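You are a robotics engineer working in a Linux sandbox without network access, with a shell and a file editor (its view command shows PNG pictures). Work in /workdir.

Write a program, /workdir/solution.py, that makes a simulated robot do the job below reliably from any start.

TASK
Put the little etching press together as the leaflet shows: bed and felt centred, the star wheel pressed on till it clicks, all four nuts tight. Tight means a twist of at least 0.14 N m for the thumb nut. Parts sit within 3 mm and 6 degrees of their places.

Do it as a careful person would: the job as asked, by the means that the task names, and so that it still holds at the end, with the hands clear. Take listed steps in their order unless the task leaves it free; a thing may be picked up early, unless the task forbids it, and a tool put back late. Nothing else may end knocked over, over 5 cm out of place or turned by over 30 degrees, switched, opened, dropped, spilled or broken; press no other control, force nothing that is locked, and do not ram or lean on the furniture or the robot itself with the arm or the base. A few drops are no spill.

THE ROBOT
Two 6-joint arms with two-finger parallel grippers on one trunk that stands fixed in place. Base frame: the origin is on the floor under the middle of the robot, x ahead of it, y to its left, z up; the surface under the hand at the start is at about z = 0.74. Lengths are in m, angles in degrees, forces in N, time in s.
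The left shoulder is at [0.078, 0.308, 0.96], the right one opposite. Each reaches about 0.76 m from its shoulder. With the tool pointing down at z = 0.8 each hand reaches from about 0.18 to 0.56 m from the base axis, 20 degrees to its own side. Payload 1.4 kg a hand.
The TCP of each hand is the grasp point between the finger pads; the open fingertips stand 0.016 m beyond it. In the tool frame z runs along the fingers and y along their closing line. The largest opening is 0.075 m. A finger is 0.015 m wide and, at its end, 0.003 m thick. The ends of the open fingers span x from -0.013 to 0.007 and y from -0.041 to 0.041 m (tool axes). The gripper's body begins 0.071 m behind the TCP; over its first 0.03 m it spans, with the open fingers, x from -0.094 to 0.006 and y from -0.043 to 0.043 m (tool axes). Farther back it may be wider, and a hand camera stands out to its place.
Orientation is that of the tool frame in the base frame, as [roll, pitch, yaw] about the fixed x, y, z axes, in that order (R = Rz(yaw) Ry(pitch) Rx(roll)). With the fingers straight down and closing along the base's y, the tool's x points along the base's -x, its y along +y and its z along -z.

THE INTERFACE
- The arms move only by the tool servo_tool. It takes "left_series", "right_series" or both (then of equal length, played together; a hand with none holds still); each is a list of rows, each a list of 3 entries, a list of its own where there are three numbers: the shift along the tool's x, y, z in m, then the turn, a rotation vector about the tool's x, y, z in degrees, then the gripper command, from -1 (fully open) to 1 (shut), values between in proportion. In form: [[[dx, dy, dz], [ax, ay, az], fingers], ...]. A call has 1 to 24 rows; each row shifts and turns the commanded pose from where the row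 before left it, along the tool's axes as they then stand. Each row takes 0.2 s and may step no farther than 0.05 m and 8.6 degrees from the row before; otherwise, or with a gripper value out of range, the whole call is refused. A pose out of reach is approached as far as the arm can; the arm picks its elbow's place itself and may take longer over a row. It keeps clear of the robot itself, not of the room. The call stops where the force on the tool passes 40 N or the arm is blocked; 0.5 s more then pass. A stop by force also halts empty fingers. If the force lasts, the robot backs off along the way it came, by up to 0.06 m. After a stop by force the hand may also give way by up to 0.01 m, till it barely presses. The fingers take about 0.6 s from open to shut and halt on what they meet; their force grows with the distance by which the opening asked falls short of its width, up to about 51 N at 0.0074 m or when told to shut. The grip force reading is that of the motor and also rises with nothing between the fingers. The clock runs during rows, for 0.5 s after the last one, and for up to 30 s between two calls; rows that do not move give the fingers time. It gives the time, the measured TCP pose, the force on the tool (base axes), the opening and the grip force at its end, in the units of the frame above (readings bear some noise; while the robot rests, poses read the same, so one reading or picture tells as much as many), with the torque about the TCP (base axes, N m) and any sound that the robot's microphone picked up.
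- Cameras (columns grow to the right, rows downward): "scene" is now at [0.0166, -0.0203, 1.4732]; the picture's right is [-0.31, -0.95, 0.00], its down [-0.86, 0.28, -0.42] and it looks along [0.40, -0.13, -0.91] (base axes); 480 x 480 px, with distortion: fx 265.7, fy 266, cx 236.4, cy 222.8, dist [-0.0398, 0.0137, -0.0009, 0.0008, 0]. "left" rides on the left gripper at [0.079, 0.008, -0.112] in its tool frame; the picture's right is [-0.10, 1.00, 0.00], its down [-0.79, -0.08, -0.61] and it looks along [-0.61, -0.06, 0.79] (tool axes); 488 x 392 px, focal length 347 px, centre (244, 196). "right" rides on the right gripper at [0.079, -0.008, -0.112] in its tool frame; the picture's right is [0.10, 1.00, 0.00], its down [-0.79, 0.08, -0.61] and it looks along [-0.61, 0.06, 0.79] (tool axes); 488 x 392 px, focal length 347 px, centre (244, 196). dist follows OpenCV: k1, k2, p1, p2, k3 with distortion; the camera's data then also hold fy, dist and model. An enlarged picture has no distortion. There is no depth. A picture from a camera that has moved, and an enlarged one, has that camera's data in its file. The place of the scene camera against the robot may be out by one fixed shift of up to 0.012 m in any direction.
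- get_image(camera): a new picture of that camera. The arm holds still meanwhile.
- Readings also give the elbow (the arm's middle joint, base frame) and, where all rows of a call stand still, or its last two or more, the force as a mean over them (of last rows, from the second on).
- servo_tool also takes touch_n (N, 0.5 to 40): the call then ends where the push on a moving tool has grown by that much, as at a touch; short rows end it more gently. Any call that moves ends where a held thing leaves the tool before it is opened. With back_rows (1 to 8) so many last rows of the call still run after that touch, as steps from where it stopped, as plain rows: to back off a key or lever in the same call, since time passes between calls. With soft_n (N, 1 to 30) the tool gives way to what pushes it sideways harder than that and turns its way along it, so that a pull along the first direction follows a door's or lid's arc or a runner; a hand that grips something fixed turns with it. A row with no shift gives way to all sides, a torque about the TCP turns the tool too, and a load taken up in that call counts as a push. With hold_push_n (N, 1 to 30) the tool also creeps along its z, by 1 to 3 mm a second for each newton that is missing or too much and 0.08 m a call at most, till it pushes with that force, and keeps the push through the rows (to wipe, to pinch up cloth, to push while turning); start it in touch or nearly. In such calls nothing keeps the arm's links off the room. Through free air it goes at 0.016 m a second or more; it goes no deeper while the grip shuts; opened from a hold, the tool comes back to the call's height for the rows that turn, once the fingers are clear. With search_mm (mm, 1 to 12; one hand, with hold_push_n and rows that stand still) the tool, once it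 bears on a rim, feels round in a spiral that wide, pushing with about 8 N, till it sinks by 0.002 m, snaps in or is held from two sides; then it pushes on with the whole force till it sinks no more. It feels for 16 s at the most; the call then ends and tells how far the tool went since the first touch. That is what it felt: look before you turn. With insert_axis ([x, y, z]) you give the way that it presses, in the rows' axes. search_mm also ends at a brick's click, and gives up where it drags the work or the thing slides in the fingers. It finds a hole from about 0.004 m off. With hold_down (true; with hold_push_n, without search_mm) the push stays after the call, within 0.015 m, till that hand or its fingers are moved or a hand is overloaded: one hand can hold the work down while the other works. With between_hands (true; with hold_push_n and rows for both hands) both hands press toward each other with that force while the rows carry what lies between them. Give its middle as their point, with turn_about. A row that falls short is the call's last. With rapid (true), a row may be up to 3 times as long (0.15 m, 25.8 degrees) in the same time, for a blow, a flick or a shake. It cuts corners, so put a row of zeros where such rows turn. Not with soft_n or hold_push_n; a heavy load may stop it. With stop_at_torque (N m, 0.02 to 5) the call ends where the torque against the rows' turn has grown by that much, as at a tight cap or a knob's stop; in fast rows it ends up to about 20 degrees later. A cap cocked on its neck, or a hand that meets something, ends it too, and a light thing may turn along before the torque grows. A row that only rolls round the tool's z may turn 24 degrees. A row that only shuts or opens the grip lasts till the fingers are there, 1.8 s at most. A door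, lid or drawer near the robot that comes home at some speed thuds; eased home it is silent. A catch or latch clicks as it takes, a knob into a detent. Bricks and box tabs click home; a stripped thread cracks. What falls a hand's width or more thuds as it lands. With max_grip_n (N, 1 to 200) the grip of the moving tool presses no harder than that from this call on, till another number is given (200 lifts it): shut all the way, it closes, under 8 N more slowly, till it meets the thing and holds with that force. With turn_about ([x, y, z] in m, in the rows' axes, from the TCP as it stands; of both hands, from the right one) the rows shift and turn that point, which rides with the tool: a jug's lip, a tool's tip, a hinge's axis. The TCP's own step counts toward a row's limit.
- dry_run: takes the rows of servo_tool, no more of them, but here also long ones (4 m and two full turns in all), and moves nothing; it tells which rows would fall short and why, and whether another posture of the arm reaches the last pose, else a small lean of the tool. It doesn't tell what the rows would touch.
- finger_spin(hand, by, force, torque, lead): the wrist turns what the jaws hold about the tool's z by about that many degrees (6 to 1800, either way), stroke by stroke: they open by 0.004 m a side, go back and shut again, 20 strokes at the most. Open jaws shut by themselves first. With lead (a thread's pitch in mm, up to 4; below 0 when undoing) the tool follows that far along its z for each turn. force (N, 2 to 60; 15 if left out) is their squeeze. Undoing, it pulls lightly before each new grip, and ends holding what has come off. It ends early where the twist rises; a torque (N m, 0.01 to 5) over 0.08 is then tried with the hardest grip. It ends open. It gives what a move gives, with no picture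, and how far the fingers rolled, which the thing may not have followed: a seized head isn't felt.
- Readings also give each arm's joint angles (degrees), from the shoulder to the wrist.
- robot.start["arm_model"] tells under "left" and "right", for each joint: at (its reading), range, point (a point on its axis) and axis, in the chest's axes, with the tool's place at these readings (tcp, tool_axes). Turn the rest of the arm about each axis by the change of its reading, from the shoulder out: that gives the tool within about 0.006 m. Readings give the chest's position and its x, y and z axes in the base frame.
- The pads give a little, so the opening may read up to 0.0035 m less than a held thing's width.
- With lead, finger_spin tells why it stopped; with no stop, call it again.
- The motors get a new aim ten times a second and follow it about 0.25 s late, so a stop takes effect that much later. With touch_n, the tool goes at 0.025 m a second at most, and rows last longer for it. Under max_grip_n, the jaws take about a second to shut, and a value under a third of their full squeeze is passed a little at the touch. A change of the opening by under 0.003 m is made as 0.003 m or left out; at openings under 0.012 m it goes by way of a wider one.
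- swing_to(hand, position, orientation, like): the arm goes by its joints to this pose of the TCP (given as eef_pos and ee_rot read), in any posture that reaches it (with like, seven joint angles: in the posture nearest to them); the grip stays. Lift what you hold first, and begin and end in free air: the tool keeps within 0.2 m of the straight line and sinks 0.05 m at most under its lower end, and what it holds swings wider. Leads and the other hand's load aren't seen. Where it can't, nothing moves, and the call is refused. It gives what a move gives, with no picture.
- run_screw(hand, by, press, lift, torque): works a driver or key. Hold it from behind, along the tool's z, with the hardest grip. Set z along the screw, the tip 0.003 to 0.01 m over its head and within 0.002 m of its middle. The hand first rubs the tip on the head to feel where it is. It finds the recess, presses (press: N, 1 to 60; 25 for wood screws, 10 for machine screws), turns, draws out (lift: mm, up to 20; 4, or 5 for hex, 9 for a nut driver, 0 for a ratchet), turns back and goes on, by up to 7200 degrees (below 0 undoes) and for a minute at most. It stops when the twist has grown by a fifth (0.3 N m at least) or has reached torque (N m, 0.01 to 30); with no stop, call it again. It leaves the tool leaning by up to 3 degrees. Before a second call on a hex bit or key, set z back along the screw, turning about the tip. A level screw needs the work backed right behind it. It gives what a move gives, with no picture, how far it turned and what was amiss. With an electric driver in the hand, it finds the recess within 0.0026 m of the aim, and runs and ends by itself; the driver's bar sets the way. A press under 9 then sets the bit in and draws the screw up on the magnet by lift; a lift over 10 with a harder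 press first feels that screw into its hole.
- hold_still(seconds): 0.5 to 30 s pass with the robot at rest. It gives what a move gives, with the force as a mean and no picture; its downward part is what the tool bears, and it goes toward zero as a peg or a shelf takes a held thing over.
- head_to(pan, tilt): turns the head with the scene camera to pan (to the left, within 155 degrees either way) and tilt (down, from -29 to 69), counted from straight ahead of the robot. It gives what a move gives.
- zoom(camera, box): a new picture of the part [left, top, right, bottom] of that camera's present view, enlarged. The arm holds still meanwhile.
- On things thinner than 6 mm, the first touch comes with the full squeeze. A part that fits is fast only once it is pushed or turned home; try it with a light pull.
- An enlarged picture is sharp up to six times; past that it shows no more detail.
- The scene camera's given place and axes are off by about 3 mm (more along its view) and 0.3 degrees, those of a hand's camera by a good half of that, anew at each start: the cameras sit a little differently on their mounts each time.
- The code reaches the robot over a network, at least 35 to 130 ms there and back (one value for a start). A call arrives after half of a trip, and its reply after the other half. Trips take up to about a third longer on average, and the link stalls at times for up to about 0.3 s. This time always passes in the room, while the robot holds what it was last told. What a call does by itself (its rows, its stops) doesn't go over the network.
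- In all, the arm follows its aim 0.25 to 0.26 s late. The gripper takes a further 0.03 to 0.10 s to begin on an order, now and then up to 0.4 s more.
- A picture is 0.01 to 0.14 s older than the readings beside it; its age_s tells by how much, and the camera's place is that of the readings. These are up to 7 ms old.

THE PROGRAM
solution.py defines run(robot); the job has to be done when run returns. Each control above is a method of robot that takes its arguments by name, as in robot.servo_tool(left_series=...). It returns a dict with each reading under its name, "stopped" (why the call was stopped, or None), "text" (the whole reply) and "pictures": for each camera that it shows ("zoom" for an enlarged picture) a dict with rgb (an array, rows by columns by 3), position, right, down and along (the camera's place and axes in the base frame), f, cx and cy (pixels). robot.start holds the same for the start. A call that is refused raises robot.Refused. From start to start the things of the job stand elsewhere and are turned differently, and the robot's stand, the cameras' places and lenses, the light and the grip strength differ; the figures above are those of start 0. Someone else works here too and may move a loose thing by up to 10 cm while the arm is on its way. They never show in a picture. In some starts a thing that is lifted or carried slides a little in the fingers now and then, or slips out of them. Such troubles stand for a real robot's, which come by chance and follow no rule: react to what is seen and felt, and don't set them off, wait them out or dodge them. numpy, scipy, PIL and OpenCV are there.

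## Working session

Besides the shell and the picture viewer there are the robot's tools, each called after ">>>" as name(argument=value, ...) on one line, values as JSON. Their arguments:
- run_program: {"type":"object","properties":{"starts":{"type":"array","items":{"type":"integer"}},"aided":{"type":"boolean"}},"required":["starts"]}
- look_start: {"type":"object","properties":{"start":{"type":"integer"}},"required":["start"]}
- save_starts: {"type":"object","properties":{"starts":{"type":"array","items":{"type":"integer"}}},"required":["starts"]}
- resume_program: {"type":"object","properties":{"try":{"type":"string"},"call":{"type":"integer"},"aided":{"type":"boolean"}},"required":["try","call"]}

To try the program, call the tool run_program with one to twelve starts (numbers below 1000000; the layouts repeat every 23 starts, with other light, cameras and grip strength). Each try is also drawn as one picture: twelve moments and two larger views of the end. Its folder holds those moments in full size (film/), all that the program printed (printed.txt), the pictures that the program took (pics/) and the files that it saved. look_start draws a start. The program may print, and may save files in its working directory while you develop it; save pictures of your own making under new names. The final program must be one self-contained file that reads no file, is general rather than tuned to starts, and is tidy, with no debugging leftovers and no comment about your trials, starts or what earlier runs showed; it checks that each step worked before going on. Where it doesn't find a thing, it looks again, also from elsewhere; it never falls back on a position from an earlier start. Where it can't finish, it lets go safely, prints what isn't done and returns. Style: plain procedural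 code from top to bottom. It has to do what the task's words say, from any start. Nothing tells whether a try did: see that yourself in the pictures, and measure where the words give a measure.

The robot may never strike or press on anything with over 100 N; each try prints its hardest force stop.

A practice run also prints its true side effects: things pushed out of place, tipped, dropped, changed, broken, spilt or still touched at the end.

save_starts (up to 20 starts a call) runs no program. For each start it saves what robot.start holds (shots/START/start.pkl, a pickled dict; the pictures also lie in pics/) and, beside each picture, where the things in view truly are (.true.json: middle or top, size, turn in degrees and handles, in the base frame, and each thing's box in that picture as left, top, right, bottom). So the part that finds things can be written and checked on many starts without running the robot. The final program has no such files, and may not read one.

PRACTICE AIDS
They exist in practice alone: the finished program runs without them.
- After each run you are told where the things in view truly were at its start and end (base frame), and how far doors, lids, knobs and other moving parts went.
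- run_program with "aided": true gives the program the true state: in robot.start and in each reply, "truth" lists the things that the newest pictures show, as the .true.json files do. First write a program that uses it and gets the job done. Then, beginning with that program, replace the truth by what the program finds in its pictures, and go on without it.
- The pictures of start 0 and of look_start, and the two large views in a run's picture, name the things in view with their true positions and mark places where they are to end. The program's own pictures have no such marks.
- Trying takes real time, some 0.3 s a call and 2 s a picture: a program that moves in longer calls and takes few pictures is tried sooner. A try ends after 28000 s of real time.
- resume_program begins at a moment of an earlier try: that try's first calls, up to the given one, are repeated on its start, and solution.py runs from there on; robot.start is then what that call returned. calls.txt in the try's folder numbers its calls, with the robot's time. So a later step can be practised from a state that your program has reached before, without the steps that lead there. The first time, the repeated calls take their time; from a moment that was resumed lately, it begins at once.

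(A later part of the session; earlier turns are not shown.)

```bash
cd /workdir; for s in 72 88 85 60 66 44; do echo "=== $s"; grep -E "TROUBLE|EXCEPTION|Trouble:" runs/042_start$s/printed.txt | cut -c1-200; done; cat src/87*
```

```text
=== 72
[792 t1369] TROUBLE the nut has turned too far in the fingers ['mount', 'advance', 'advance', 'insert']
Trouble: the nut has turned too far in the fingers
=== 88
[1622 t2924] TROUBLE a stroke on a nut went astray ['f', 'screw', 'screw', 'turn_nut']
Trouble: a stroke on a nut went astray
[1653 t2976] TROUBLE a stroke on a nut went astray ['f', 'screw', 'screw', 'turn_nut']
Trouble: a stroke on a nut went astray
[1697 t3051] TROUBLE a stroke on a nut went astray ['f', 'screw', 'screw', 'turn_nut']
Trouble: a stroke on a nut went astray
[1791 t3207] TROUBLE a stroke on a nut went astray ['f', 'screw', 'screw', 'turn_nut']
Trouble: a stroke on a nut went astray
[1809 t3239] TROUBLE a stroke on a nut went astray ['f', 'screw', 'screw', 'turn_nut']
Trouble: a stroke on a nut went astray
[1853 t3314] TROUBLE a stroke on a nut went astray ['f', 'screw', 'screw', 'turn_nut']
Trouble: a stroke on a nut went astray
=== 85
[485 t853] TROUBLE the bed slipped out of the right hand ['slide', 'slide', 'servo', 'lose_load']
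Trouble: the bed slipped out of the right hand
[539 t938] TROUBLE the bed has turned too far in the fingers ['mount', 'advance', 'advance', 'insert']
Trouble: the bed has turned too far in the fingers
[805 t1353] TROUBLE the bridge has turned too far in the fingers ['mount', 'advance', 'advance', 'insert']
Trouble: the bridge has turned too far in the fingers
[1553 t2808] TROUBLE a stroke on a nut went astray ['f', 'screw', 'screw', 'turn_nut']
Trouble: a stroke on a nut went astray
[1783 t3287] TROUBLE the fingers do not get round a nut ['f', 'screw', 'screw', 'reach_nut']
Trouble: the fingers do not get round a nut
=== 60
[545 t947] TROUBLE the bed does not sit right ['advance', 'advance', 'g', 'release']
Trouble: the bed does not sit right
[935 t1557] TROUBLE the nut has turned too far in the fingers ['mount', 'advance', 'advance', 'insert']
Trouble: the nut has turned too far in the fingers
=== 66
[186 t385] TROUBLE the guide has turned too far in the fingers ['mount', 'advance', 'advance', 'insert']
Trouble: the guide has turned too far in the fingers
[854 t1427] TROUBLE the nut has turned too far in the fingers ['mount', 'advance', 'advance', 'insert']
Trouble: the nut has turned too far in the fingers
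[1627 t2895] TROUBLE a stroke on a nut went astray ['f', 'screw', 'screw', 'turn_nut']
Trouble: a stroke on a nut went astray
=== 44
[1451 t2767] TROUBLE a nut has gone from its rod ['f', 'screw', 'screw', 'reach_nut']
Trouble: a nut has gone from its rod
[1467 t2792] TROUBLE the nut slipped out of the right hand ['slide', 'slide', 'servo', 'lose_load']
Trouble: the nut slipped out of the right hand


# ---------------------------------------------------------------- the wheel and the nuts

NUT_WIDTH, NUT_OPENING, PITCH = 23.2, 32.0, 1.0

# The twists (N m) beyond the joints' own drag from which a nut counts as snug and as tight, and the most to give it.
SNUG, TIGHT, MOST_TWIST = 0.08, 0.2, 0.5


def hold_down(arm, aims):
    """Press the base onto the table with an empty hand, clear of the other one's aims; False if it cannot get there."""
    B, second = where(world.base), shapes_of(other(arm)) + [(gripper_shape(22), T) for T in aims]
    costs = brace_costs(arm, B) + crowding(inverse(B) @ other(arm).tool[None])[:, 0] / 2
    some = cheapest(costs, 60)
    tools = B @ braces().tools[some]
    shapes = [(gripper_shape(0), tools)] + limbs(arm, solve(arm, tools))[1:]
    room = np.min([clearance(shape, poses, second, 30) for shape, poses in shapes], axis=0)
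    for i in cheapest(np.where(room > 8, costs[some] + (30 - room) / 3, np.inf), 1):
        set_fingers(arm, 0, max_grip_n=15)
        travel(arm, lifted(tools[i], 40))
        look(arm.camera, [world.base] + parts_of('cheek'))
        for height in (25, 7):
            steer(arm, lifted(where(world.base) @ braces().tools[some[i]], height), 1.5)
        slide(arm, lifted(arm.tool, -10), 3, touch_n=8)
        servo([(arm, [arm.aim] * 8)], hold_push_n=25, hold_down=True)
        return True
    return False


def press(arm, most):
    """Push the wheel along its shaft, harder and harder until it clicks, and ease off again.

    Each joint is given its share of the push, so that the soft wrist keeps its angles and the wheel stays straight.
    """
    wrist, start, trim = STIFFNESS < 1, arm.read, np.zeros(6)
    for push in np.arange(6, most + 1, 4):
        trim += 0.8 * (start - arm.read)
        aim = np.where(wrist, start + trim, arm.read) + push * push_lead(arm, arm.read, where(world.base))
        poses = in_rows(arm, [forward(arm, aim)])
        stopped = servo([(arm, poses + poses[-1:] * 2)])
        log('press', push, stopped, 'F', arm.force, 'T', arm.torque, 'moved', (arm.read - start).round(1), 'lead', (aim - arm.read).round(1), between(forward(arm, start), forward(arm, arm.read)).round(1))
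        if stopped or world.clicked or norm(spot(forward(arm, arm.read)) - spot(forward(arm, start))) > 25:
            break
    slack = np.where(wrist, start, arm.read - 0.3 * push * push_lead(arm, arm.read, where(world.base)))
    servo([(arm, in_rows(arm, forward(arm, np.linspace(solve(arm, arm.aim), slack, 10)[1:])))])


def press_home(arm, seat):
    """Press the wheel on until it clicks, with the other hand holding the base down if a light push does not do."""
    for most in (16, 42, 42):
        if world.clicked:
            return
        lead = push_lead(arm, arm.read, where(world.base))
        aims = forward(arm, true_joints(arm) + np.array([[12], [24], [36]]) * lead)
        braced = most > 20 and hold_down(other(arm), aims)
        before = arm.tool
        press(arm, most)
        moved = between(before, arm.tool) * [1, 1, 0, 0, 0, 1]
        if braced:
            relax(other(arm))
            withdraw(other(arm))
            park(other(arm))
        if norm(moved[:2]) > 9:
            world.base.T = flat(nudge(before, moved) @ inverse(before) @ world.base.T)
        loosen(world.base, six((2 + norm(moved[:2]) / 4, 0.01), (0.01, 1 + abs(moved[5]))))
        after_contact(arm, seat)


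def press_again(wheel):
    """Take hold of the wheel on its shaft and press it home."""
    B, T = where(world.base), where(wheel)
    options = [pick for arm in world.arms for pick in picks(arm, wheel, T, grasps('wheel').costs, 100)]
    costs = np.array([pick.own + work_cost(pick.arm, 'wheel', B, inverse(B) @ T @ pick.hold[None])[0] for pick in options])
    for i in cheapest(costs, 1):
        if grip(wheel, options[i]):
            wheel.seated, seat = False, SEATS['wheel'][0] @ symmetries('wheel', True)
            seat = seat[(seat[:, :3, :3] * (inverse(B) @ T)[:3, :3]).sum((1, 2)).argmax()]
            press_home(options[i].arm, seat)
            release(options[i].arm, Record(seat=seat, number=0))


def round_rod(number, tool, angles):
    """The poses of a tool that turns a nut down its rod by these angles."""
    axis = where(world.base) @ SEATS['nut'][number]
    return axis @ shift(-PITCH / 360 * angles[:, None] * Z) @ turn(Z, -angles) @ inverse(axis) @ tool


def start_thread(arm, number):
    """Turn the nut in the hand onto its rod, and try with a light pull whether its thread has caught."""
    tools = round_rod(number, lifted(arm.tool, -1), np.arange(1, 21) * 7.5)
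    free = np.minimum(leeway(arm, tools), leeway(arm, lifted(tools, 25))) > 3
    free &= room_along(arm, solve(arm, tools), 3, False) > 1
    follow(arm, tools[:max(np.r_[free, False].argmin(), 6)])
    relax(arm)
    before, aim = arm.tool, arm.aim
    slide(arm, lifted(before, 9), 3, touch_n=9)
    rise = spot(arm.tool, PINCH)[2] - spot(before, PINCH)[2]
    log('pull', round(rise, 1), arm.force, between(before, arm.tool).round(1))
    if rise < 4.5:
        servo([(arm, in_rows(arm, [aim]))])
    return rise < 4.5


def stroke_for(nut):
    """The best stroke on a nut: the arm, its tool's first pose in the base's frame and the angle."""
    way, B, best = ways('nut', nut.number), where(world.base), Record(cost=np.inf)
    options = list(itertools.product(world.arms, (30, 60, 90, 120, 150)))
    costs = np.array([work_cost(arm, 'nut', B, way.tools, angle) + 500 / angle for arm, angle in options])
    costs += grasps('nut').costs[way.index] + way.costs / 2
    for k in np.argsort(costs.min(1)):
        arm, angle = options[k]
        for i in cheapest(costs[k], 150):
            if costs[k, i] < best.cost - 0.5:
                tools = B @ about_rod(way.tools[i], np.arange(0, angle + 1, 15))
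                room = room_cost(tools, np.full(len(tools), NUT_WIDTH + 2), obstacles(arm, [nut]), [10 * Z]).max()
                best = min(best, Record(cost=costs[k, i] + room, arm=arm, tool=way.tools[i], angle=angle),
                           key=lambda stroke: stroke.cost)
    if best.cost == np.inf:
        raise Trouble('no way to turn a nut')
    return best


def nut_height(nut):
    return height_over(nut, SEATS['nut'][nut.number])


def at_nut(nut, stroke, angles=0.0):
    """The poses of the tool, so far into a stroke, at a nut as it is seen now."""
    return where(world.base) @ shift(spot(nut.T) - spot(SEATS['nut'][nut.number])) @ about_rod(stroke.tool, angles)


def reach_nut(nut, stroke):
    """Bring the open fingers round a nut on its rod."""
    arm, seat = stroke.arm, SEATS['nut'][nut.number]
    use(arm)
    set_fingers(arm, NUT_OPENING)
    travel(arm, hover_above(arm, at_nut(nut, stroke), NUT_OPENING))
    if not measure(nut, seat, [arm.camera]):
        if not second_look(arm, nut, seat):
            unseat(nut)
            nut.found = False
            raise Trouble('a nut has gone from its rod')
        travel(arm, hover_above(arm, at_nut(nut, stroke), NUT_OPENING))
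    steer(arm, lifted(at_nut(nut, stroke), 17), 1.5, 1)
    look(arm.camera, [nut])
    steer(arm, lifted(at_nut(nut, stroke), 14), 1.2)
    if feel_toward(arm, at_nut(nut, stroke), 3):
        raise Trouble('the fingers do not get round a nut')


def note_twist(nut, twist):
    """Take in the twist read after a turn; while the nut is still high on its rod, that is the joints' drag."""
    if nut_height(nut) > 5:
        nut.drags.append(twist)
    twist -= np.clip(np.median(nut.drags or [0.09]), 0.03, 0.25)
    nut.twist, nut.tight = twist, min(nut.twist, twist) > TIGHT


def turn_nut(nut, stroke, level):
    """Grip a nut and turn it, in smaller steps as its twist grows, till the stroke ends or it is far enough."""
    arm, turned = stroke.arm, 0
    steer(arm, at_nut(nut, stroke), 1.5, 1)
    start, lead = arm.tool, between(forward(arm, arm.read), arm.aim)
    arm.fingers = 1.0
    while turned < stroke.angle and not (turned and far_enough(nut, level)):
        step = 8 if nut.twist > TIGHT else 15 if nut.twist > SNUG else 30 if nut_height(nut) < 4.2 else 150
        goal = min(turned + step, stroke.angle)
        tools = round_rod(nut.number, start, np.linspace(turned, goal, int((goal - turned) / 7.6) + 2)[1:])
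        stopped = follow(arm, tools, lead, max_grip_n=32, stop_at_torque=MOST_TWIST)
        miss = between(tools[-1], arm.tool)
        log('stroke', nut.number, 'STOP' if stopped else '-', goal, arm.torque, arm.force, f'open {arm.opening:.1f}', miss.round(1), f'h {nut_height(nut):.2f}')
        if arm.opening < NUT_WIDTH - 4 or norm(miss[:3]) > 8 and not stopped or stopped and 'torque' not in stopped:
            set_fingers(arm, NUT_OPENING)
            raise Trouble('a stroke on a nut went astray')
        note_twist(nut, MOST_TWIST if stopped else arm.torque[2])
        turned = goal - max(miss[5], 0) * bool(stopped)
        if stopped:
            break
    nut.T = nudge(nut.T, -turned * np.r_[PITCH / 360 * Z, Z])
    loosen(nut, six((0.1, 0.3), (0.3, 8)))
    return turned


def far_enough(nut, level):
    """Whether a nut is down to a level (mm over its seat) or snug; with no level, whether it is tight."""
    if level is None:
        return nut.tight
    return nut_height(nut) < level or nut_height(nut) < 5 and nut.twist > SNUG


def screw(number, level):
    """Turn the nut on a rod, stroke by stroke, down to a level or (None) tight."""
    mount('nut')
    nut = next(nut for nut in parts_of('nut') if nut.number == number)
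    nut.tight = False
    if far_enough(nut, level):
        return
    stroke = stroke_for(nut)
    arm = stroke.arm
    reach_nut(nut, stroke)
    for count in range(3000 // stroke.angle):
        turned = turn_nut(nut, stroke, level)
        if far_enough(nut, level):
            break
        arm.fingers = fingers_for(NUT_OPENING)
        follow(arm, at_nut(nut, stroke, np.linspace(turned, 0, int(turned / 8) + 2)))
        if count % 2 == 0:
            look(arm.camera, [nut])
    relax(arm)
    set_fingers(arm, NUT_OPENING)
    withdraw(arm)
    if not far_enough(nut, level):
        raise Trouble('a nut turns without coming down')


def off_centre():
    """How far the bed and the felt are from the middle of the press, in the base's axes."""
    return np.array([spot(part.T) * [1, 1, 0] for part in mounted() if part.kind in LAYERS])


def watch_bed(moved, mm):
    """Allow for the bed and the felt having moved by about so much, give or take so many mm along the press."""
    for part in mounted():
        if part.kind in LAYERS:
            part.T = shift(moved * [1, 1, 0]) @ part.T
            loosen(part, np.array([1, 0.3, 0.05, 0.05, 0.05, 0.2]) * mm)


def slide_bed(bed, pick):
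    """Take the bed by its sides, and slide it to the middle by sight."""
    arm = pick.arm
    if not reach_for(bed, pick):
        return
    set_fingers(arm, 0, max_grip_n=25)
    moved, stopped = 0 * Z, None
    for _ in range(8):
        watch_bed(moved, 1.5)
        measure(bed, SEATS['bed'][0], [arm.camera, world.scene])
        miss, axes, before = -off_centre().mean(0), where(world.base)[:3, :3], spot(arm.tool)
        if norm(miss) < 0.7 or stopped:
            break
        stopped = slide(arm, shift(axes @ miss) @ arm.tool, 1, touch_n=14)
        moved = axes.T @ (spot(arm.tool) - before)
    relax(arm)
    set_fingers(arm, pick.width + 9)
    withdraw(arm)


def centre_bed(within):
    """Look whether the bed and the felt are still in the middle, and slide them back there if not."""
    bed = parts_of('bed')[0]
    for count in range(4):
        watch_bed(0 * Z, 2)
        for arm in world.arms:
            park(arm)
        measure(bed, SEATS['bed'][0], [world.scene])
        any(second_look(arm, bed, SEATS['bed'][0]) for arm in world.arms[::1 if spot(where(bed))[1] > 0 else -1])
        log('centre', off_centre().round(1).tolist())
        if norm(off_centre()).max() < within + 0.4 * count or norm(off_centre().mean(0)) < 0.8 or count == 3:
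            return
        options = [pick for arm in world.arms for pick in picks(arm, bed, where(bed), grasps('bed').costs)]
        if not options:
            raise Trouble('no way to take hold of the bed')
        slide_bed(bed, min(options, key=lambda pick: pick.cost))
```

View /workdir/runs/042_start88/film.png

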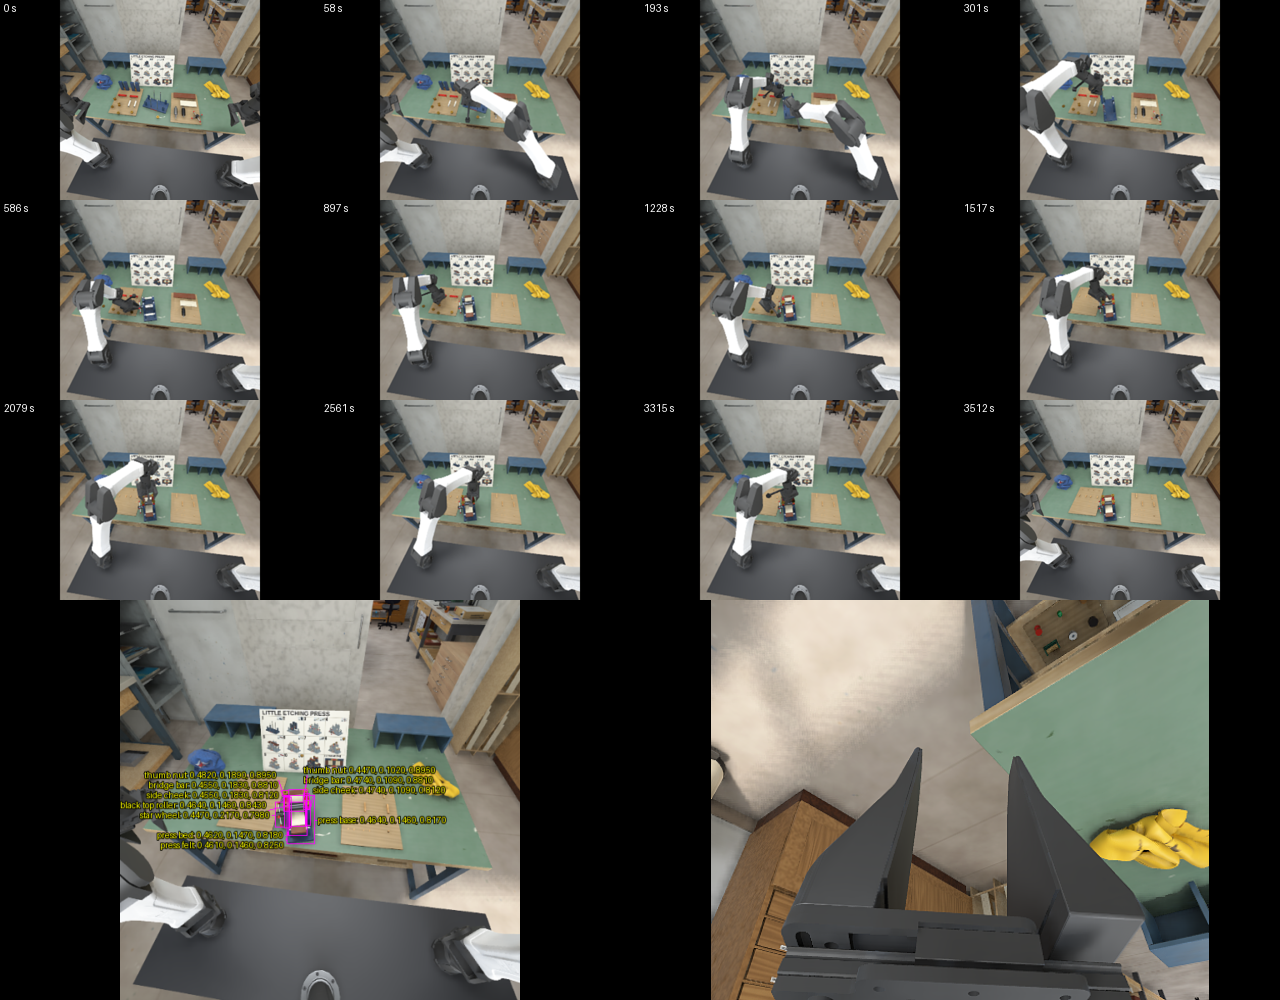

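```bash
cd /workdir; grep -E "^\[" runs/042_start88/printed.txt | awk -F'[][ ]' '$2>=1540' | grep -vE "^\S+ \S+    (slide|see)|stops so far|checkpoint|arrive" | cut -c1-170 | head -170
```

```text
[1540 t2799] measure True nut miss [-0.2 -0.3 -1.7  0.1  0.   0. ] in hand  
[1545 t2806] stroke 2 - 15 [0.01 0.02 0.2 ] [ 4.8 -3.6  0.4] open 22.4 [ 0.6  0.8  0.3  0.1 -0.2  2.1] h 2.10
[1546 t2807] stroke 2 - 30.0 [-0.03 -0.01  0.31] [ 4.5 -2.2  1. ] open 22.4 [ 0.2  0.2  0.2 -0.1 -0.6  2.8] h 2.10
[1547 t2808] stroke 2 - 38.0 [0.05 0.13 0.36] [ 4.  -2.8  0.5] open 22.6 [ 0.5  0.3 -0.  -0.5 -0.4  2.8] h 2.10
[1550 t2812] screw 3 None
[1553 t2817] measure True nut miss [-0.2  0.3 -1.5 -0.1 -0.   0. ] in hand  
[1558 t2823] stroke 3 - 8 [0.06 0.05 0.37] [-0.7 -0.7  1.4] open 22.4 [-0.   0.8  0.4  0.3  0.1  2.3] h 1.27
[1561 t2827] screw 0 None
[1564 t2831] measure True nut miss [-0.3 -0.5 -1.6 -0.5  0.1  0. ] in hand  
[1570 t2839] stroke 0 - 8 [-0.02 -0.03  0.35] [-5.   1.9 -0.3] open 22.6 [ 0.9  0.2 -1.8  0.3  0.1  2.6] h 1.66
[1573 t2842] screw 1 None
[1576 t2847] measure True nut miss [-0.2  0.3 -0.3 -0.   0.1  0. ] in hand  
[1582 t2855] stroke 1 - 8 [-0.03 -0.03  0.06] [-3.9  1.5  1. ] open 22.6 [ 0.6 -0.5 -0.1  0.2  0.1  0.8] h 0.42
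[1583 t2857] stroke 1 - 38.0 [-0.03  0.02  0.13] [-3.6  1.   0.5] open 22.6 [ 0.9 -1.  -0.2  0.1 -0.3  1. ] h 0.42
[1584 t2859] stroke 1 - 68.0 [0.08 0.02 0.06] [ 4.3 -1.8  4.4] open 22.6 [ 0.3 -1.2 -1.2  0.1  0.   0.8] h 0.42
[1585 t2861] stroke 1 - 98.0 [ 0.   -0.07  0.09] [ 2.2 -2.1  2.4] open 22.6 [-0.3 -0.8 -1.6  0.2  0.4  1.1] h 0.42
[1586 t2863] stroke 1 - 128.0 [-0.04 -0.05  0.11] [ 2.7 -2.3  3.2] open 22.6 [-0.9 -0.6 -2.4  0.2  0.4  1.1] h 0.42
[1587 t2865] stroke 1 - 150 [-0.09 -0.11  0.21] [ 0.8 -0.6  0.8] open 23.0 [-1.1  0.1 -2.2  0.1  0.6  1.6] h 0.42
[1591 t2874] stroke 1 - 15 [ 0.   -0.02  0.21] [-4.8  1.3 -0.4] open 22.4 [ 1.  -0.5  0.6  0.3 -0.4  2.5] h 0.21
[1592 t2875] stroke 1 - 30.0 [-0.03 -0.03  0.24] [-5.   1.9 -0.1] open 23.0 [ 1.7 -1.1  1.1  0.1 -0.8  2.7] h 0.21
[1593 t2876] stroke 1 - 45.0 [-0.01 -0.04  0.22] [-4.6  1.3 -3.9] open 22.4 [ 2.1 -1.6  2.   0.  -1.   2.4] h 0.21
[1594 t2878] stroke 1 - 60.0 [0.04 0.01 0.22] [ 2.8 -2.2  1.9] open 22.8 [ 0.9 -1.7  1.7 -0.4 -0.7  2.8] h 0.21
[1595 t2879] stroke 1 - 75.0 [0.02 0.   0.18] [ 3.8 -2.5  2.1] open 22.4 [ 1.2 -2.5  1.8 -0.3 -0.5  2.7] h 0.21
[1596 t2880] stroke 1 - 90.0 [0.01 0.   0.19] [ 3.8 -2.6  1. ] open 22.8 [-0.5 -1.8  1.7 -0.2 -0.3  2.9] h 0.21
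[1597 t2882] stroke 1 - 105.0 [ 0.04 -0.07  0.22] [ 3.1 -2.5  1.5] open 22.4 [-0.4 -1.8  1.6 -0.5 -0.1  2.7] h 0.21
[1598 t2883] stroke 1 - 120.0 [ 0.02 -0.03  0.23] [ 2.3 -1.6  1.6] open 22.8 [-1.2 -1.1  1.4 -0.4 -0.2  2.7] h 0.21
[1599 t2885] stroke 1 - 135.0 [-0.01 -0.03  0.16] [ 2.7 -2.6  1.7] open 22.4 [-1.3 -1.4  1.3 -0.4 -0.1  2.9] h 0.21
[1600 t2886] stroke 1 - 150.0 [-0.03  0.03  0.22] [ 1.2 -1.4  1.1] open 23.0 [-1.4 -0.7  1.4 -0.4 -0.2  2.7] h 0.21
[1603 t2894] stroke 1 - 15 [0.   0.03 0.21] [-2.7  0.3  0.2] open 22.4 [ 2.5 -0.6  0.7  0.2 -0.5  2.7] h -0.20
[1604 t2896] stroke 1 - 30.0 [0.04 0.03 0.21] [-1.9  0.2  0.7] open 22.8 [ 3.7 -1.   0.9 -0.2 -0.7  3. ] h -0.20
[1605 t2897] stroke 1 - 45.0 [ 0.03 -0.02  0.19] [-5.2  1.2  0.6] open 22.4 [ 2.7 -2.   1.  -0.3 -0.6  2.7] h -0.20
[1606 t2898] stroke 1 - 60.0 [0.09 0.01 0.22] [ 3.9 -2.7  3.6] open 22.8 [ 2.5 -2.4  1.5 -0.5 -0.5  3.1] h -0.20
[1607 t2900] stroke 1 - 75.0 [ 0.05 -0.06  0.21] [-0.9 -1.2  1.4] open 22.4 [ 1.  -1.7  1.2 -0.5 -0.1  2.9] h -0.20
[1608 t2901] stroke 1 - 90.0 [ 0.01 -0.02  0.2 ] [ 3.  -2.3  2.9] open 23.0 [-1.1 -1.4  1.  -0.3  0.1  3.1] h -0.20
[1609 t2903] stroke 1 - 105.0 [0.06 0.02 0.21] [ 3.3 -3.2  2.4] open 22.4 [-1.  -1.4  0.9 -0.4  0.   2.6] h -0.20
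[1610 t2904] stroke 1 - 120.0 [ 0.   -0.09  0.19] [ 0.  -1.6 -0.3] open 22.8 [-1.7 -0.9  0.8 -0.3  0.2  3. ] h -0.20
[1611 t2905] stroke 1 - 135.0 [ 0.02 -0.05  0.24] [ 2.8 -2.8  2.5] open 22.4 [-1.5  0.   0.7 -0.4  0.3  2.8] h -0.20
[1612 t2907] stroke 1 - 150.0 [-0.07 -0.05  0.24] [-0.1 -0.3  1.2] open 23.0 [-1.7  0.6  0.6 -0.2  0.2  3. ] h -0.20
[1616 t2915] stroke 1 - 15 [ 0.   -0.04  0.21] [-5.1  1.1 -0.5] open 22.4 [ 1.4 -0.1  1.  -0.  -0.4  2.5] h -0.19
[1617 t2916] stroke 1 - 30.0 [ 0.02 -0.02  0.21] [-5.1  1.4  0.1] open 22.8 [ 2.1 -0.7  1.6  0.  -0.5  2.9] h -0.19
[1618 t2918] stroke 1 - 45.0 [0.02 0.   0.18] [-4.2  0.8  0. ] open 22.4 [ 2.8 -1.6  1.8 -0.1 -0.7  2.4] h -0.19
[1619 t2919] stroke 1 - 60.0 [0.04 0.12 0.27] [ 5.  -2.1  4.3] open 22.8 [ 4.3 -3.3  2.1 -0.6 -1.1  3.1] h -0.19
[1620 t2921] stroke 1 - 68.0 [0.03 0.01 0.16] [ 2.1 -1.8  2.9] open 22.0 [ 5.5 -4.2  2.1 -1.  -1.4  2.6] h -0.19
[1621 t2923]   STOP servo_tool stopped in row 4 (left hand): the held thing left the tool
[1621 t2923] stroke 1 STOP 83.0 [-0.03 -0.03  0.01] [-1.4  0.7 -1.9] open 0.0 [ 11.  -13.6  -1.3  -3.5  -2.5   1.4] h -0.19
[1622 t2924] TROUBLE a stroke on a nut went astray ['f', 'screw', 'screw', 'turn_nut']
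[1625 t2932] screw 1 None
[1629 t2940] measure True nut miss [-0.2  0.2 -0.4 -0.   0.1  0. ] in hand  
[1635 t2948] stroke 1 - 15 [-0.02 -0.04  0.22] [-3.   1.8 -0.1] open 22.4 [ 0.4  0.1 -0.6  0.5 -0.1  2.1] h 0.47
[1636 t2949] stroke 1 - 30.0 [-0.02  0.06  0.21] [-5.2  1.5  0.7] open 23.0 [-0.6 -0.1 -0.8  0.4 -0.3  2.2] h 0.47
[1637 t2950] stroke 1 - 45.0 [-0.01  0.    0.22] [-3.4  1.1  0.1] open 22.4 [ 0.6 -0.2 -0.9  0.2 -0.4  2. ] h 0.47
[1638 t2952] stroke 1 - 60.0 [0.05 0.03 0.22] [ 4.2 -2.3  5.3] open 23.0 [ 0.1 -0.3 -1.2  0.2 -0.3  2. ] h 0.47
[1639 t2953] stroke 1 - 75.0 [-0.03 -0.01  0.19] [ 3.8 -1.7  5.4] open 22.4 [ 0.3 -0.8 -1.6  0.1 -0.4  2.1] h 0.47
[1640 t2955] stroke 1 - 90.0 [0.03 0.   0.21] [ 3.8 -2.4  4. ] open 23.0 [-0.3 -0.2 -1.9  0.4  0.1  2.2] h 0.47
[1641 t2956] stroke 1 - 105.0 [ 0.02 -0.02  0.21] [-0.4 -0.7  0.6] open 22.4 [-0.  -1.1 -2.3 -0.2 -0.3  2. ] h 0.47
[1642 t2957] stroke 1 - 120.0 [ 0.02 -0.04  0.21] [ 2.9 -1.5  2.2] open 23.0 [-0.4 -0.2 -2.9  0.1 -0.2  2.1] h 0.47
[1643 t2959] stroke 1 - 135.0 [-0.01  0.01  0.22] [ 1.8 -3.   3.5] open 22.4 [-0.3 -0.8 -3.1 -0.2 -0.3  1.8] h 0.47
[1644 t2960] stroke 1 - 150.0 [-0.04 -0.04  0.17] [ 0.8 -0.8 -0.5] open 22.8 [-0.2  0.1 -2.6 -0.  -0.   1.8] h 0.47
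[1648 t2969] stroke 1 - 15 [0.01 0.02 0.22] [-5.7  0.6 -0.1] open 22.4 [ 1.4 -0.1  0.   0.3 -0.6  2.4] h 0.29
[1649 t2970] stroke 1 - 30.0 [-0.04  0.02  0.23] [-5.   1.7  0.2] open 23.0 [ 1.6 -0.9  0.6  0.3 -1.   2.6] h 0.29
[1650 t2972] stroke 1 - 45.0 [ 0.03 -0.01  0.15] [-1.4  0.1  0.2] open 22.4 [ 3.5 -1.2  0.8 -0.2 -1.1  2.2] h 0.29
[1651 t2973] stroke 1 - 60.0 [0.06 0.08 0.17] [ 4.2 -2.1  3.8] open 22.6 [ 4.9 -3.2  1.1 -0.5 -1.4  2.9] h 0.29
[1652 t2974] stroke 1 - 75.0 [0.11 0.03 0.04] [ 2.8 -3.5  1.1] open 17.6 [ 9.5 -7.6  0.3 -2.  -2.9  2.2] h 0.29
[1653 t2976]   TEXT servo_tool left hand out of reach, approached as far as the arm can: row 1 (row 1: the arm can't take that pose from this posture; short by 0.0 m and 
[1653 t2976] TROUBLE a stroke on a nut went astray ['f', 'screw', 'screw', 'turn_nut']
[1655 t2984] screw 1 None
[1659 t2992] measure True nut miss [-0.3  0.2 -0.6 -0.   0.   0. ] in hand  
[1666 t3000] stroke 1 - 15 [-0.01  0.02  0.23] [-2.7  1.   1.8] open 22.4 [ 0.7 -1.1 -0.8 -0.  -0.   2.4] h 0.72
[1667 t3002] stroke 1 - 30.0 [0.02 0.02 0.17] [-3.3  0.7  1.5] open 23.0 [ 0.7 -1.4 -1.1 -0.  -0.   2.5] h 0.72
[1668 t3003] stroke 1 - 45.0 [-0.04  0.07  0.21] [-0.5 -0.1  2.8] open 22.4 [ 0.1 -1.7 -0.8  0.1 -0.3  2.3] h 0.72
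[1669 t3005] stroke 1 - 60.0 [-0.07 -0.04  0.23] [-4.1  1.1  0.9] open 23.0 [ 0.1 -1.4 -1.6  0.  -0.1  2.6] h 0.72
[1670 t3006] stroke 1 - 75.0 [-0.04  0.02  0.2 ] [ 3.  -1.5  3.4] open 22.4 [-0.1 -1.5 -2.1  0.  -0.1  2.6] h 0.72
[1671 t3007] stroke 1 - 90.0 [ 0.   -0.02  0.2 ] [ 2.7 -2.4  4.2] open 22.8 [-0.7 -0.5 -2.1  0.1  0.3  2.9] h 0.72
[1672 t3009] stroke 1 - 105.0 [ 0.01 -0.04  0.22] [ 2.1 -0.8  1.5] open 22.4 [-0.9 -1.5 -2.2  0.1  0.2  2.6] h 0.72
[1673 t3010] stroke 1 - 120.0 [ 0.05 -0.02  0.27] [ 2.1 -2.6  3.3] open 23.0 [-1.1  0.2 -2.4  0.   0.2  2.5] h 0.72
[1674 t3012] stroke 1 - 128.0 [-0.05  0.    0.11] [ 2.8 -2.1  3. ] open 22.6 [-1.  -0.3 -2.7  0.1  0.3  1.9] h 0.72
[1675 t3013] stroke 1 - 150 [-0.1  -0.05  0.18] [ 2.4 -1.9  2.8] open 22.8 [-1.   0.5 -2.9 -0.   0.2  2.7] h 0.72
[1679 t3021] stroke 1 - 15 [ 0.01 -0.01  0.2 ] [-5.1  1.2 -0.3] open 22.4 [ 0.7 -0.4  0.7 -0.1 -0.3  2.6] h 0.47
[1680 t3023] stroke 1 - 30.0 [-0.01  0.    0.21] [-4.2  1.  -0.6] open 23.0 [ 1.8 -1.1  1.3 -0.1 -0.3  2.7] h 0.47
[1681 t3024] stroke 1 - 45.0 [ 0.07 -0.01  0.15] [-3.9  1.4  0. ] open 22.4 [ 1.6 -1.3  1.7 -0.4 -0.6  2.5] h 0.47
[1682 t3026] stroke 1 - 60.0 [ 0.01 -0.01  0.25] [ 3.7 -1.8  2. ] open 22.8 [ 0.9 -1.8  1.6 -0.4 -0.4  2.9] h 0.47
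[1683 t3027] stroke 1 - 75.0 [ 0.02 -0.02  0.17] [ 1.7 -0.5  0.3] open 22.4 [ 0.2 -1.9  1.7 -0.4 -0.   2.7] h 0.47
[1684 t3028] stroke 1 - 90.0 [0.01 0.01 0.26] [ 1.2 -1.7  1.3] open 22.8 [-1.1 -1.   1.5 -0.3 -0.2  3. ] h 0.47
[1685 t3030] stroke 1 - 98.0 [-0.01  0.02  0.15] [ 3.2 -1.3  1.9] open 22.6 [-0.8 -1.1  1.5 -0.2  0.   2.2] h 0.47
[1686 t3031] stroke 1 - 113.0 [ 0.01 -0.04  0.32] [ 2.7 -2.4  2.1] open 22.6 [-0.9 -1.3  1.5 -0.7 -0.3  3.4] h 0.47
[1687 t3033] stroke 1 - 121.0 [ 0.   -0.06  0.19] [ 2.4 -2.5  0.9] open 22.8 [-0.9 -0.1  1.4 -0.5  0.1  2.9] h 0.47
[1688 t3034] stroke 1 - 136.0 [0.01 0.04 0.2 ] [ 2.1 -2.   2.2] open 22.4 [-0.8 -0.1  1.2 -0.6 -0.1  3. ] h 0.47
[1689 t3035] stroke 1 - 150 [-0.05  0.06  0.24] [ 2.8 -1.1  2.6] open 22.8 [-1.1 -0.2  1.2 -0.4 -0.1  2.8] h 0.47
[1692 t3043] stroke 1 - 15 [0.04 0.   0.18] [-4.8  0.4 -0.3] open 22.4 [ 1.1 -0.5  0.2  0.2 -0.4  2.6] h 0.05
[1693 t3045] stroke 1 - 30.0 [-0.07 -0.06  0.24] [-4.5  1.1 -0.6] open 23.0 [ 1.6 -1.4  1.1  0.3 -0.8  2.8] h 0.05
[1694 t3046] stroke 1 - 45.0 [ 0.01 -0.03  0.21] [-3.9  1.4  0.5] open 22.4 [ 2.2 -2.1  1.3  0.1 -1.1  2.7] h 0.05
[1695 t3048] stroke 1 - 60.0 [-0.02  0.04  0.2 ] [ 3.2 -1.6  1.1] open 22.8 [ 3.9 -3.5  1.7 -0.5 -1.3  2.9] h 0.05
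[1696 t3050]   STOP servo_tool stopped in row 4 (left hand): the held thing left the tool
[1696 t3050] stroke 1 STOP 75.0 [-0.04 -0.03  0.01] [-0.5 -2.   0.3] open 0.0 [ 12.1 -12.4   0.3  -2.9  -3.1   1.3] h 0.05
[1697 t3051] TROUBLE a stroke on a nut went astray ['f', 'screw', 'screw', 'turn_nut']
[1700 t3060] screw 1 None
[1704 t3068] measure True nut miss [-0.3  0.2 -0.6  0.   0.   0. ] in hand  
[1710 t3075] stroke 1 - 15 [-0.04 -0.01  0.24] [-4.9  1.9  0.4] open 22.4 [ 0.6 -1.  -0.4 -0.2 -0.2  1.9] h 0.65
[1711 t3077] stroke 1 - 30.0 [0.02 0.03 0.2 ] [-3.3  0.7  0.5] open 22.8 [-0.5 -1.5 -0.5 -0.2 -0.2  2.4] h 0.65
[1712 t3078] stroke 1 - 45.0 [0.04 0.03 0.21] [-3.9  0.2 -0.1] open 22.4 [ 0.3 -1.3 -0.3 -0.3 -0.3  2.2] h 0.65
[1713 t3080] stroke 1 - 60.0 [0.05 0.04 0.2 ] [ 1.2 -0.9  1.3] open 22.8 [-0.2 -1.5 -0.3 -0.4 -0.1  2.4] h 0.65
[1714 t3081] stroke 1 - 75.0 [0.04 0.03 0.21] [ 4.7 -2.4  5.1] open 22.4 [-0.4 -1.7 -0.9 -0.2  0.2  2.1] h 0.65
[1715 t3082] stroke 1 - 90.0 [ 0.04 -0.05  0.25] [ 2.9 -1.5  4.3] open 22.8 [-0.7 -1.4 -1.6 -0.   0.5  2.5] h 0.65
[1716 t3084] stroke 1 - 105.0 [ 0.03 -0.07  0.21] [ 1.5 -1.1  0.8] open 22.4 [-0.9 -1.4 -2.  -0.2  0.2  2. ] h 0.65
[1717 t3085] stroke 1 - 120.0 [ 0.04 -0.06  0.2 ] [ 1.7 -2.8  3. ] open 22.8 [-1.3  0.  -2.1 -0.2  0.1  2.4] h 0.65
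[1718 t3087] stroke 1 - 135.0 [0.   0.05 0.17] [ 3.1 -2.3  3.2] open 22.4 [-1.6 -0.7 -2.5 -0.1  0.2  2. ] h 0.65
[1719 t3088] stroke 1 - 150.0 [-0.04 -0.01  0.18] [ 1.8 -0.9  1.9] open 22.8 [-1.  -0.2 -2.6 -0.1  0.2  2.4] h 0.65
[1723 t3096] stroke 1 - 15 [0.   0.01 0.19] [-4.9  1.2 -0.1] open 22.4 [ 1.1  0.5  0.1  0.  -0.2  2.5] h 0.35
[1724 t3098] stroke 1 - 30.0 [-0.04 -0.03  0.22] [-3.8  2.3 -0.4] open 23.0 [ 1.9 -0.5  0.8  0.1 -0.5  2.4] h 0.35
[1725 t3099] stroke 1 - 45.0 [ 0.03 -0.09  0.17] [-4.4  0.9  0.3] open 22.4 [ 1.1 -0.8  0.8  0.  -0.6  2.4] h 0.35
[1726 t3100] stroke 1 - 60.0 [ 0.02 -0.02  0.22] [ 2.4 -1.1  0.6] open 23.0 [ 1.  -1.   0.9 -0.  -0.4  2.7] h 0.35
[1727 t3102] stroke 1 - 75.0 [0.01 0.03 0.18] [ 3.9 -1.6  3.1] open 22.4 [ 0.9 -1.2  0.4 -0.3 -0.3  2.7] h 0.35
[1728 t3103] stroke 1 - 90.0 [0.   0.   0.22] [ 3.2 -2.7  1.6] open 22.8 [ 0.2 -1.   0.5 -0.4 -0.2  2.9] h 0.35
[1729 t3105] stroke 1 - 105.0 [ 0.05 -0.07  0.19] [ 1.4 -0.4 -0.5] open 22.4 [ 0.2 -1.4  0.3 -0.6 -0.3  2.5] h 0.35
[1730 t3106] stroke 1 - 120.0 [-0.04  0.    0.25] [ 3.8 -1.3  2.1] open 23.0 [-0.3 -0.7  0.6 -0.6 -0.4  2.7] h 0.35
[1731 t3108] stroke 1 - 135.0 [-0.06  0.02  0.19] [ 2.1 -2.7  2.4] open 22.4 [-0.2 -1.1  0.4 -0.5 -0.1  2.7] h 0.35
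[1732 t3109] stroke 1 - 150.0 [-0.04  0.04  0.23] [ 3.4 -1.9  2.3] open 23.0 [-0.4 -0.3  0.2 -0.4 -0.1  2.7] h 0.35
[1735 t3117] stroke 1 - 15 [0.   0.01 0.18] [-4.1  0.7  0.3] open 22.4 [ 0.   0.1  0.4  0.2 -0.3  2.6] h -0.07
[1736 t3118] stroke 1 - 30.0 [ 0.   -0.07  0.21] [-3.8  1.  -0.5] open 23.0 [ 0.7 -0.5  0.6  0.1 -0.5  2.7] h -0.07
[1737 t3120] stroke 1 - 45.0 [-0.01 -0.05  0.2 ] [-5.1  1.8 -0.6] open 22.4 [ 0.4 -0.5  0.7 -0.1 -0.5  2.5] h -0.07
[1738 t3121] stroke 1 - 60.0 [-0.01 -0.01  0.22] [-2.5  1.2 -0.2] open 23.0 [ 0.5 -0.8  1.1 -0.1 -0.4  3. ] h -0.07
[1739 t3123] stroke 1 - 75.0 [0.01 0.   0.18] [ 4.3 -1.8  1.5] open 22.4 [ 0.5 -0.8  1.3 -0.2  0.1  2.7] h -0.07
[1740 t3124] stroke 1 - 90.0 [ 0.03 -0.04  0.21] [ 1.7 -1.3  1.4] open 22.8 [ 0.4 -0.8  1.1 -0.1  0.1  3. ] h -0.07
[1741 t3125] stroke 1 - 105.0 [0.04 0.05 0.22] [ 3.9 -2.1  1.2] open 22.4 [ 0.4 -0.9  1.1 -0.4 -0.3  2.5] h -0.07
[1742 t3127] stroke 1 - 120.0 [-0.04  0.    0.22] [ 2.7 -1.2  0.6] open 23.0 [-0.4 -0.2  1.1 -0.4 -0.2  2.9] h -0.07
[1743 t3128] stroke 1 - 135.0 [ 0.06 -0.03  0.17] [ 3.1 -2.4  1.7] open 22.4 [-0.2 -0.5  0.9 -0.7 -0.1  2.7] h -0.07
[1744 t3130] stroke 1 - 150.0 [-0.03  0.02  0.25] [ 2.5 -1.8  0.4] open 23.0 [-0.1 -0.7  0.9 -0.6 -0.3  2.8] h -0.07
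[1748 t3138] stroke 1 - 15 [ 0.03 -0.01  0.2 ] [-2.6  0.4  0. ] open 22.4 [ 1.1 -0.   0.4  0.2 -0.6  2.8] h -0.07
[1749 t3139] stroke 1 - 30.0 [ 0.02 -0.04  0.21] [-5.   0.9 -0.6] open 23.0 [ 2.  -0.7  0.7  0.1 -0.9  2.9] h -0.07
[1750 t3140] stroke 1 - 45.0 [ 0.02 -0.07  0.19] [-5.1  1.7  0.7] open 22.4 [ 1.8 -1.4  1.2 -0.1 -0.8  2.4] h -0.07
[1751 t3142] stroke 1 - 60.0 [ 0.05 -0.01  0.17] [ 4.2 -2.6  2. ] open 22.8 [ 1.2 -1.4  1.6 -0.5 -0.7  3.2] h -0.07
[1752 t3143] stroke 1 - 75.0 [ 0.   -0.04  0.18] [ 1.3 -0.2  0.7] open 22.4 [ 0.4 -1.9  1.2 -0.3 -0.4  2.8] h -0.07
[1753 t3145] stroke 1 - 90.0 [-0.02  0.    0.22] [ 2.7 -1.2  2. ] open 23.0 [-1.2 -0.6  1.4 -0.1 -0.4  2.8] h -0.07
[1754 t3146] stroke 1 - 105.0 [-0.01  0.02  0.15] [ 2.9 -2.3  2.1] open 22.4 [-0.4 -1.1  1.3 -0.3 -0.4  2.9] h -0.07
[1755 t3148] stroke 1 - 120.0 [ 0.   -0.01  0.22] [ 1.7 -1.2  1.5] open 23.0 [-0.9 -0.1  1.  -0.4 -0.4  3. ] h -0.07
[1756 t3149] stroke 1 - 135.0 [0.03 0.04 0.18] [ 3.9 -2.3  2. ] open 22.4 [-0.6  0.   0.9 -0.4 -0.2  2.8] h -0.07
[1757 t3150] stroke 1 - 150.0 [-0.04  0.06  0.22] [ 2.7 -2.   2.2] open 23.0 [-0.8  0.   0.8 -0.4 -0.3  3. ] h -0.07
[1760 t3158] stroke 1 - 15 [-0.01  0.01  0.17] [-2.2  1.1 -0.8] open 22.4 [ 1.  -0.4  0.2  0.  -0.2  2.4] h -0.49
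[1761 t3160] stroke 1 - 30.0 [-0.03 -0.04  0.2 ] [-5.6  2.3 -0.3] open 23.0 [ 1.9 -1.   0.8  0.1 -0.4  2.7] h -0.49
[1762 t3161] stroke 1 - 45.0 [ 0.03 -0.01  0.21] [-5.   2.6 -0.3] open 22.4 [ 1.4 -1.3  1.  -0.  -0.6  2.4] h -0.49
[1763 t3163] stroke 1 - 60.0 [ 0.03 -0.02  0.24] [-2.7  0.6  0. ] open 23.0 [ 1.4 -1.5  1.  -0.3 -0.4  2.8] h -0.49
[1764 t3164] stroke 1 - 75.0 [0.07 0.01 0.21] [ 5.6 -2.7  1.1] open 22.4 [ 0.6 -1.5  1.2 -0.4 -0.2  2.5] h -0.49
[1765 t3165] stroke 1 - 90.0 [ 0.02 -0.04  0.24] [ 3.1 -1.6  2. ] open 22.8 [-0.1 -1.6  0.9 -0.4 -0.2  2.8] h -0.49
[1766 t3167] stroke 1 - 105.0 [0.02 0.06 0.17] [ 3. -3.  2.] open 22.4 [-0.2 -1.9  1.  -0.4 -0.2  2.5] h -0.49
[1767 t3168] stroke 1 - 120.0 [ 0.02 -0.05  0.19] [-0.3 -0.7 -0.7] open 22.8 [-0.7 -1.   0.5 -0.4  0.1  2.9] h -0.49
[1768 t3170] stroke 1 - 135.0 [0.04 0.03 0.21] [ 1.8 -1.7  1.5] open 22.4 [-0.6 -1.3  0.4 -0.5 -0.   2.6] h -0.49
[1769 t3171] stroke 1 - 150.0 [-0.02 -0.05  0.2 ] [ 1.5 -0.7  1. ] open 22.8 [-0.7 -0.4  0.4 -0.4  0.1  2.7] h -0.49
[1773 t3179] stroke 1 - 15 [0.07 0.03 0.2 ] [-3.5  0.2 -0.2] open 22.4 [ 1.8 -0.2  0.7 -0.1 -0.3  2.5] h -0.34
[1774 t3180] stroke 1 - 30.0 [-0.02  0.02  0.19] [-3.2  0.6 -0.4] open 22.8 [ 2.3 -1.   1.4 -0.1 -0.7  2.7] h -0.34
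[1775 t3182] stroke 1 - 45.0 [ 0.07 -0.03  0.2 ] [-4.   1.4  0.2] open 22.4 [ 3.1 -1.8  1.3 -0.3 -0.7  2.7] h -0.34
[1776 t3183] stroke 1 - 60.0 [ 0.07 -0.02  0.25] [ 4.3 -2.3  2.7] open 22.8 [ 2.5 -2.3  1.6 -0.6 -0.5  3. ] h -0.34
[1777 t3185] stroke 1 - 75.0 [0.08 0.   0.2 ] [ 3.7 -3.3  3.9] open 22.4 [ 1.3 -2.   1.5 -0.5 -0.2  2.6] h -0.34
[1778 t3186] stroke 1 - 90.0 [ 0.02 -0.03  0.21] [ 2.7 -1.5  3.8] open 22.8 [-0.3 -2.   1.1 -0.5 -0.3  2.7] h -0.34
[1779 t3188] stroke 1 - 105.0 [ 0.03 -0.02  0.14] [-0.9 -1.1 -0.5] open 22.4 [-0.4 -2.4  0.6 -0.6 -0.3  2.8] h -0.34
[1780 t3189] stroke 1 - 120.0 [ 0.   -0.06  0.23] [ 1.9 -1.9  3.4] open 22.8 [-0.8 -1.3  0.6 -0.4 -0.   2.8] h -0.34
[1781 t3190] stroke 1 - 135.0 [ 0.06 -0.04  0.21] [ 1.7 -3.2  1.4] open 22.4 [-1.  -1.5  0.5 -0.5  0.2  2.9] h -0.34
[1782 t3192] stroke 1 - 150.0 [-0.07 -0.09  0.24] [ 1.5 -1.4  1.5] open 22.8 [-1.3 -1.   0.2 -0.3  0.3  2.9] h -0.34
[1785 t3200] stroke 1 - 15 [0.02 0.   0.2 ] [-3.2  1.2  0. ] open 22.4 [ 1.5  0.5  0.5  0.3 -0.5  2.6] h -0.76
[1786 t3201] stroke 1 - 30.0 [ 0.04 -0.01  0.22] [-5.6  1.5  0.5] open 22.8 [ 1.9 -0.1  0.8  0.  -0.8  2.9] h -0.76
[1787 t3203] stroke 1 - 45.0 [0.05 0.01 0.18] [ 2.6 -1.3  1.8] open 22.4 [ 2.8 -0.8  1.2 -0.1 -0.8  2.4] h -0.76
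[1788 t3204] stroke 1 - 60.0 [0.07 0.09 0.24] [ 4.7 -3.3  4. ] open 22.6 [ 4.4 -2.4  1.1 -0.6 -1.2  3.2] h -0.76
[1789 t3205] stroke 1 - 75.0 [0.04 0.08 0.16] [ 4.3 -3.6  5.8] open 21.6 [ 5.9 -4.5  1.1 -1.1 -1.8  2.6] h -0.76
[1790 t3206]   STOP servo_tool stopped in row 2 (left hand): the held thing left the tool
[1790 t3206] stroke 1 STOP 90.0 [-0.02  0.    0.05] [-1.1 -1.6 -0.2] open 0.6 [11.4 -9.5  0.2 -2.9 -2.5 16.2] h -0.76
[1791 t3207] TROUBLE a stroke on a nut went astray ['f', 'screw', 'screw', 'turn_nut']
[1794 t3216] screw 1 None
[1798 t3224] measure True nut miss [-0.1  0.2 -0.3  0.1  0.   0. ] in hand  
[1803 t3230] stroke 1 - 15 [-0.07 -0.05  0.2 ] [-4.1  1.5 -0.1] open 22.4 [ 1.4 -0.4 -0.6  0.3 -0.2  2.1] h 0.39
[1804 t3232] stroke 1 - 30.0 [ 0.   -0.01  0.21] [-4.   0.9  0.2] open 23.0 [ 0.9 -0.8 -0.9  0.3 -0.4  2.4] h 0.39
[1805 t3233] stroke 1 - 45.0 [0.02 0.02 0.17] [-2.3  0.1  1.7] open 22.4 [ 2.3 -1.  -0.8 -0.  -0.4  2.3] h 0.39
```

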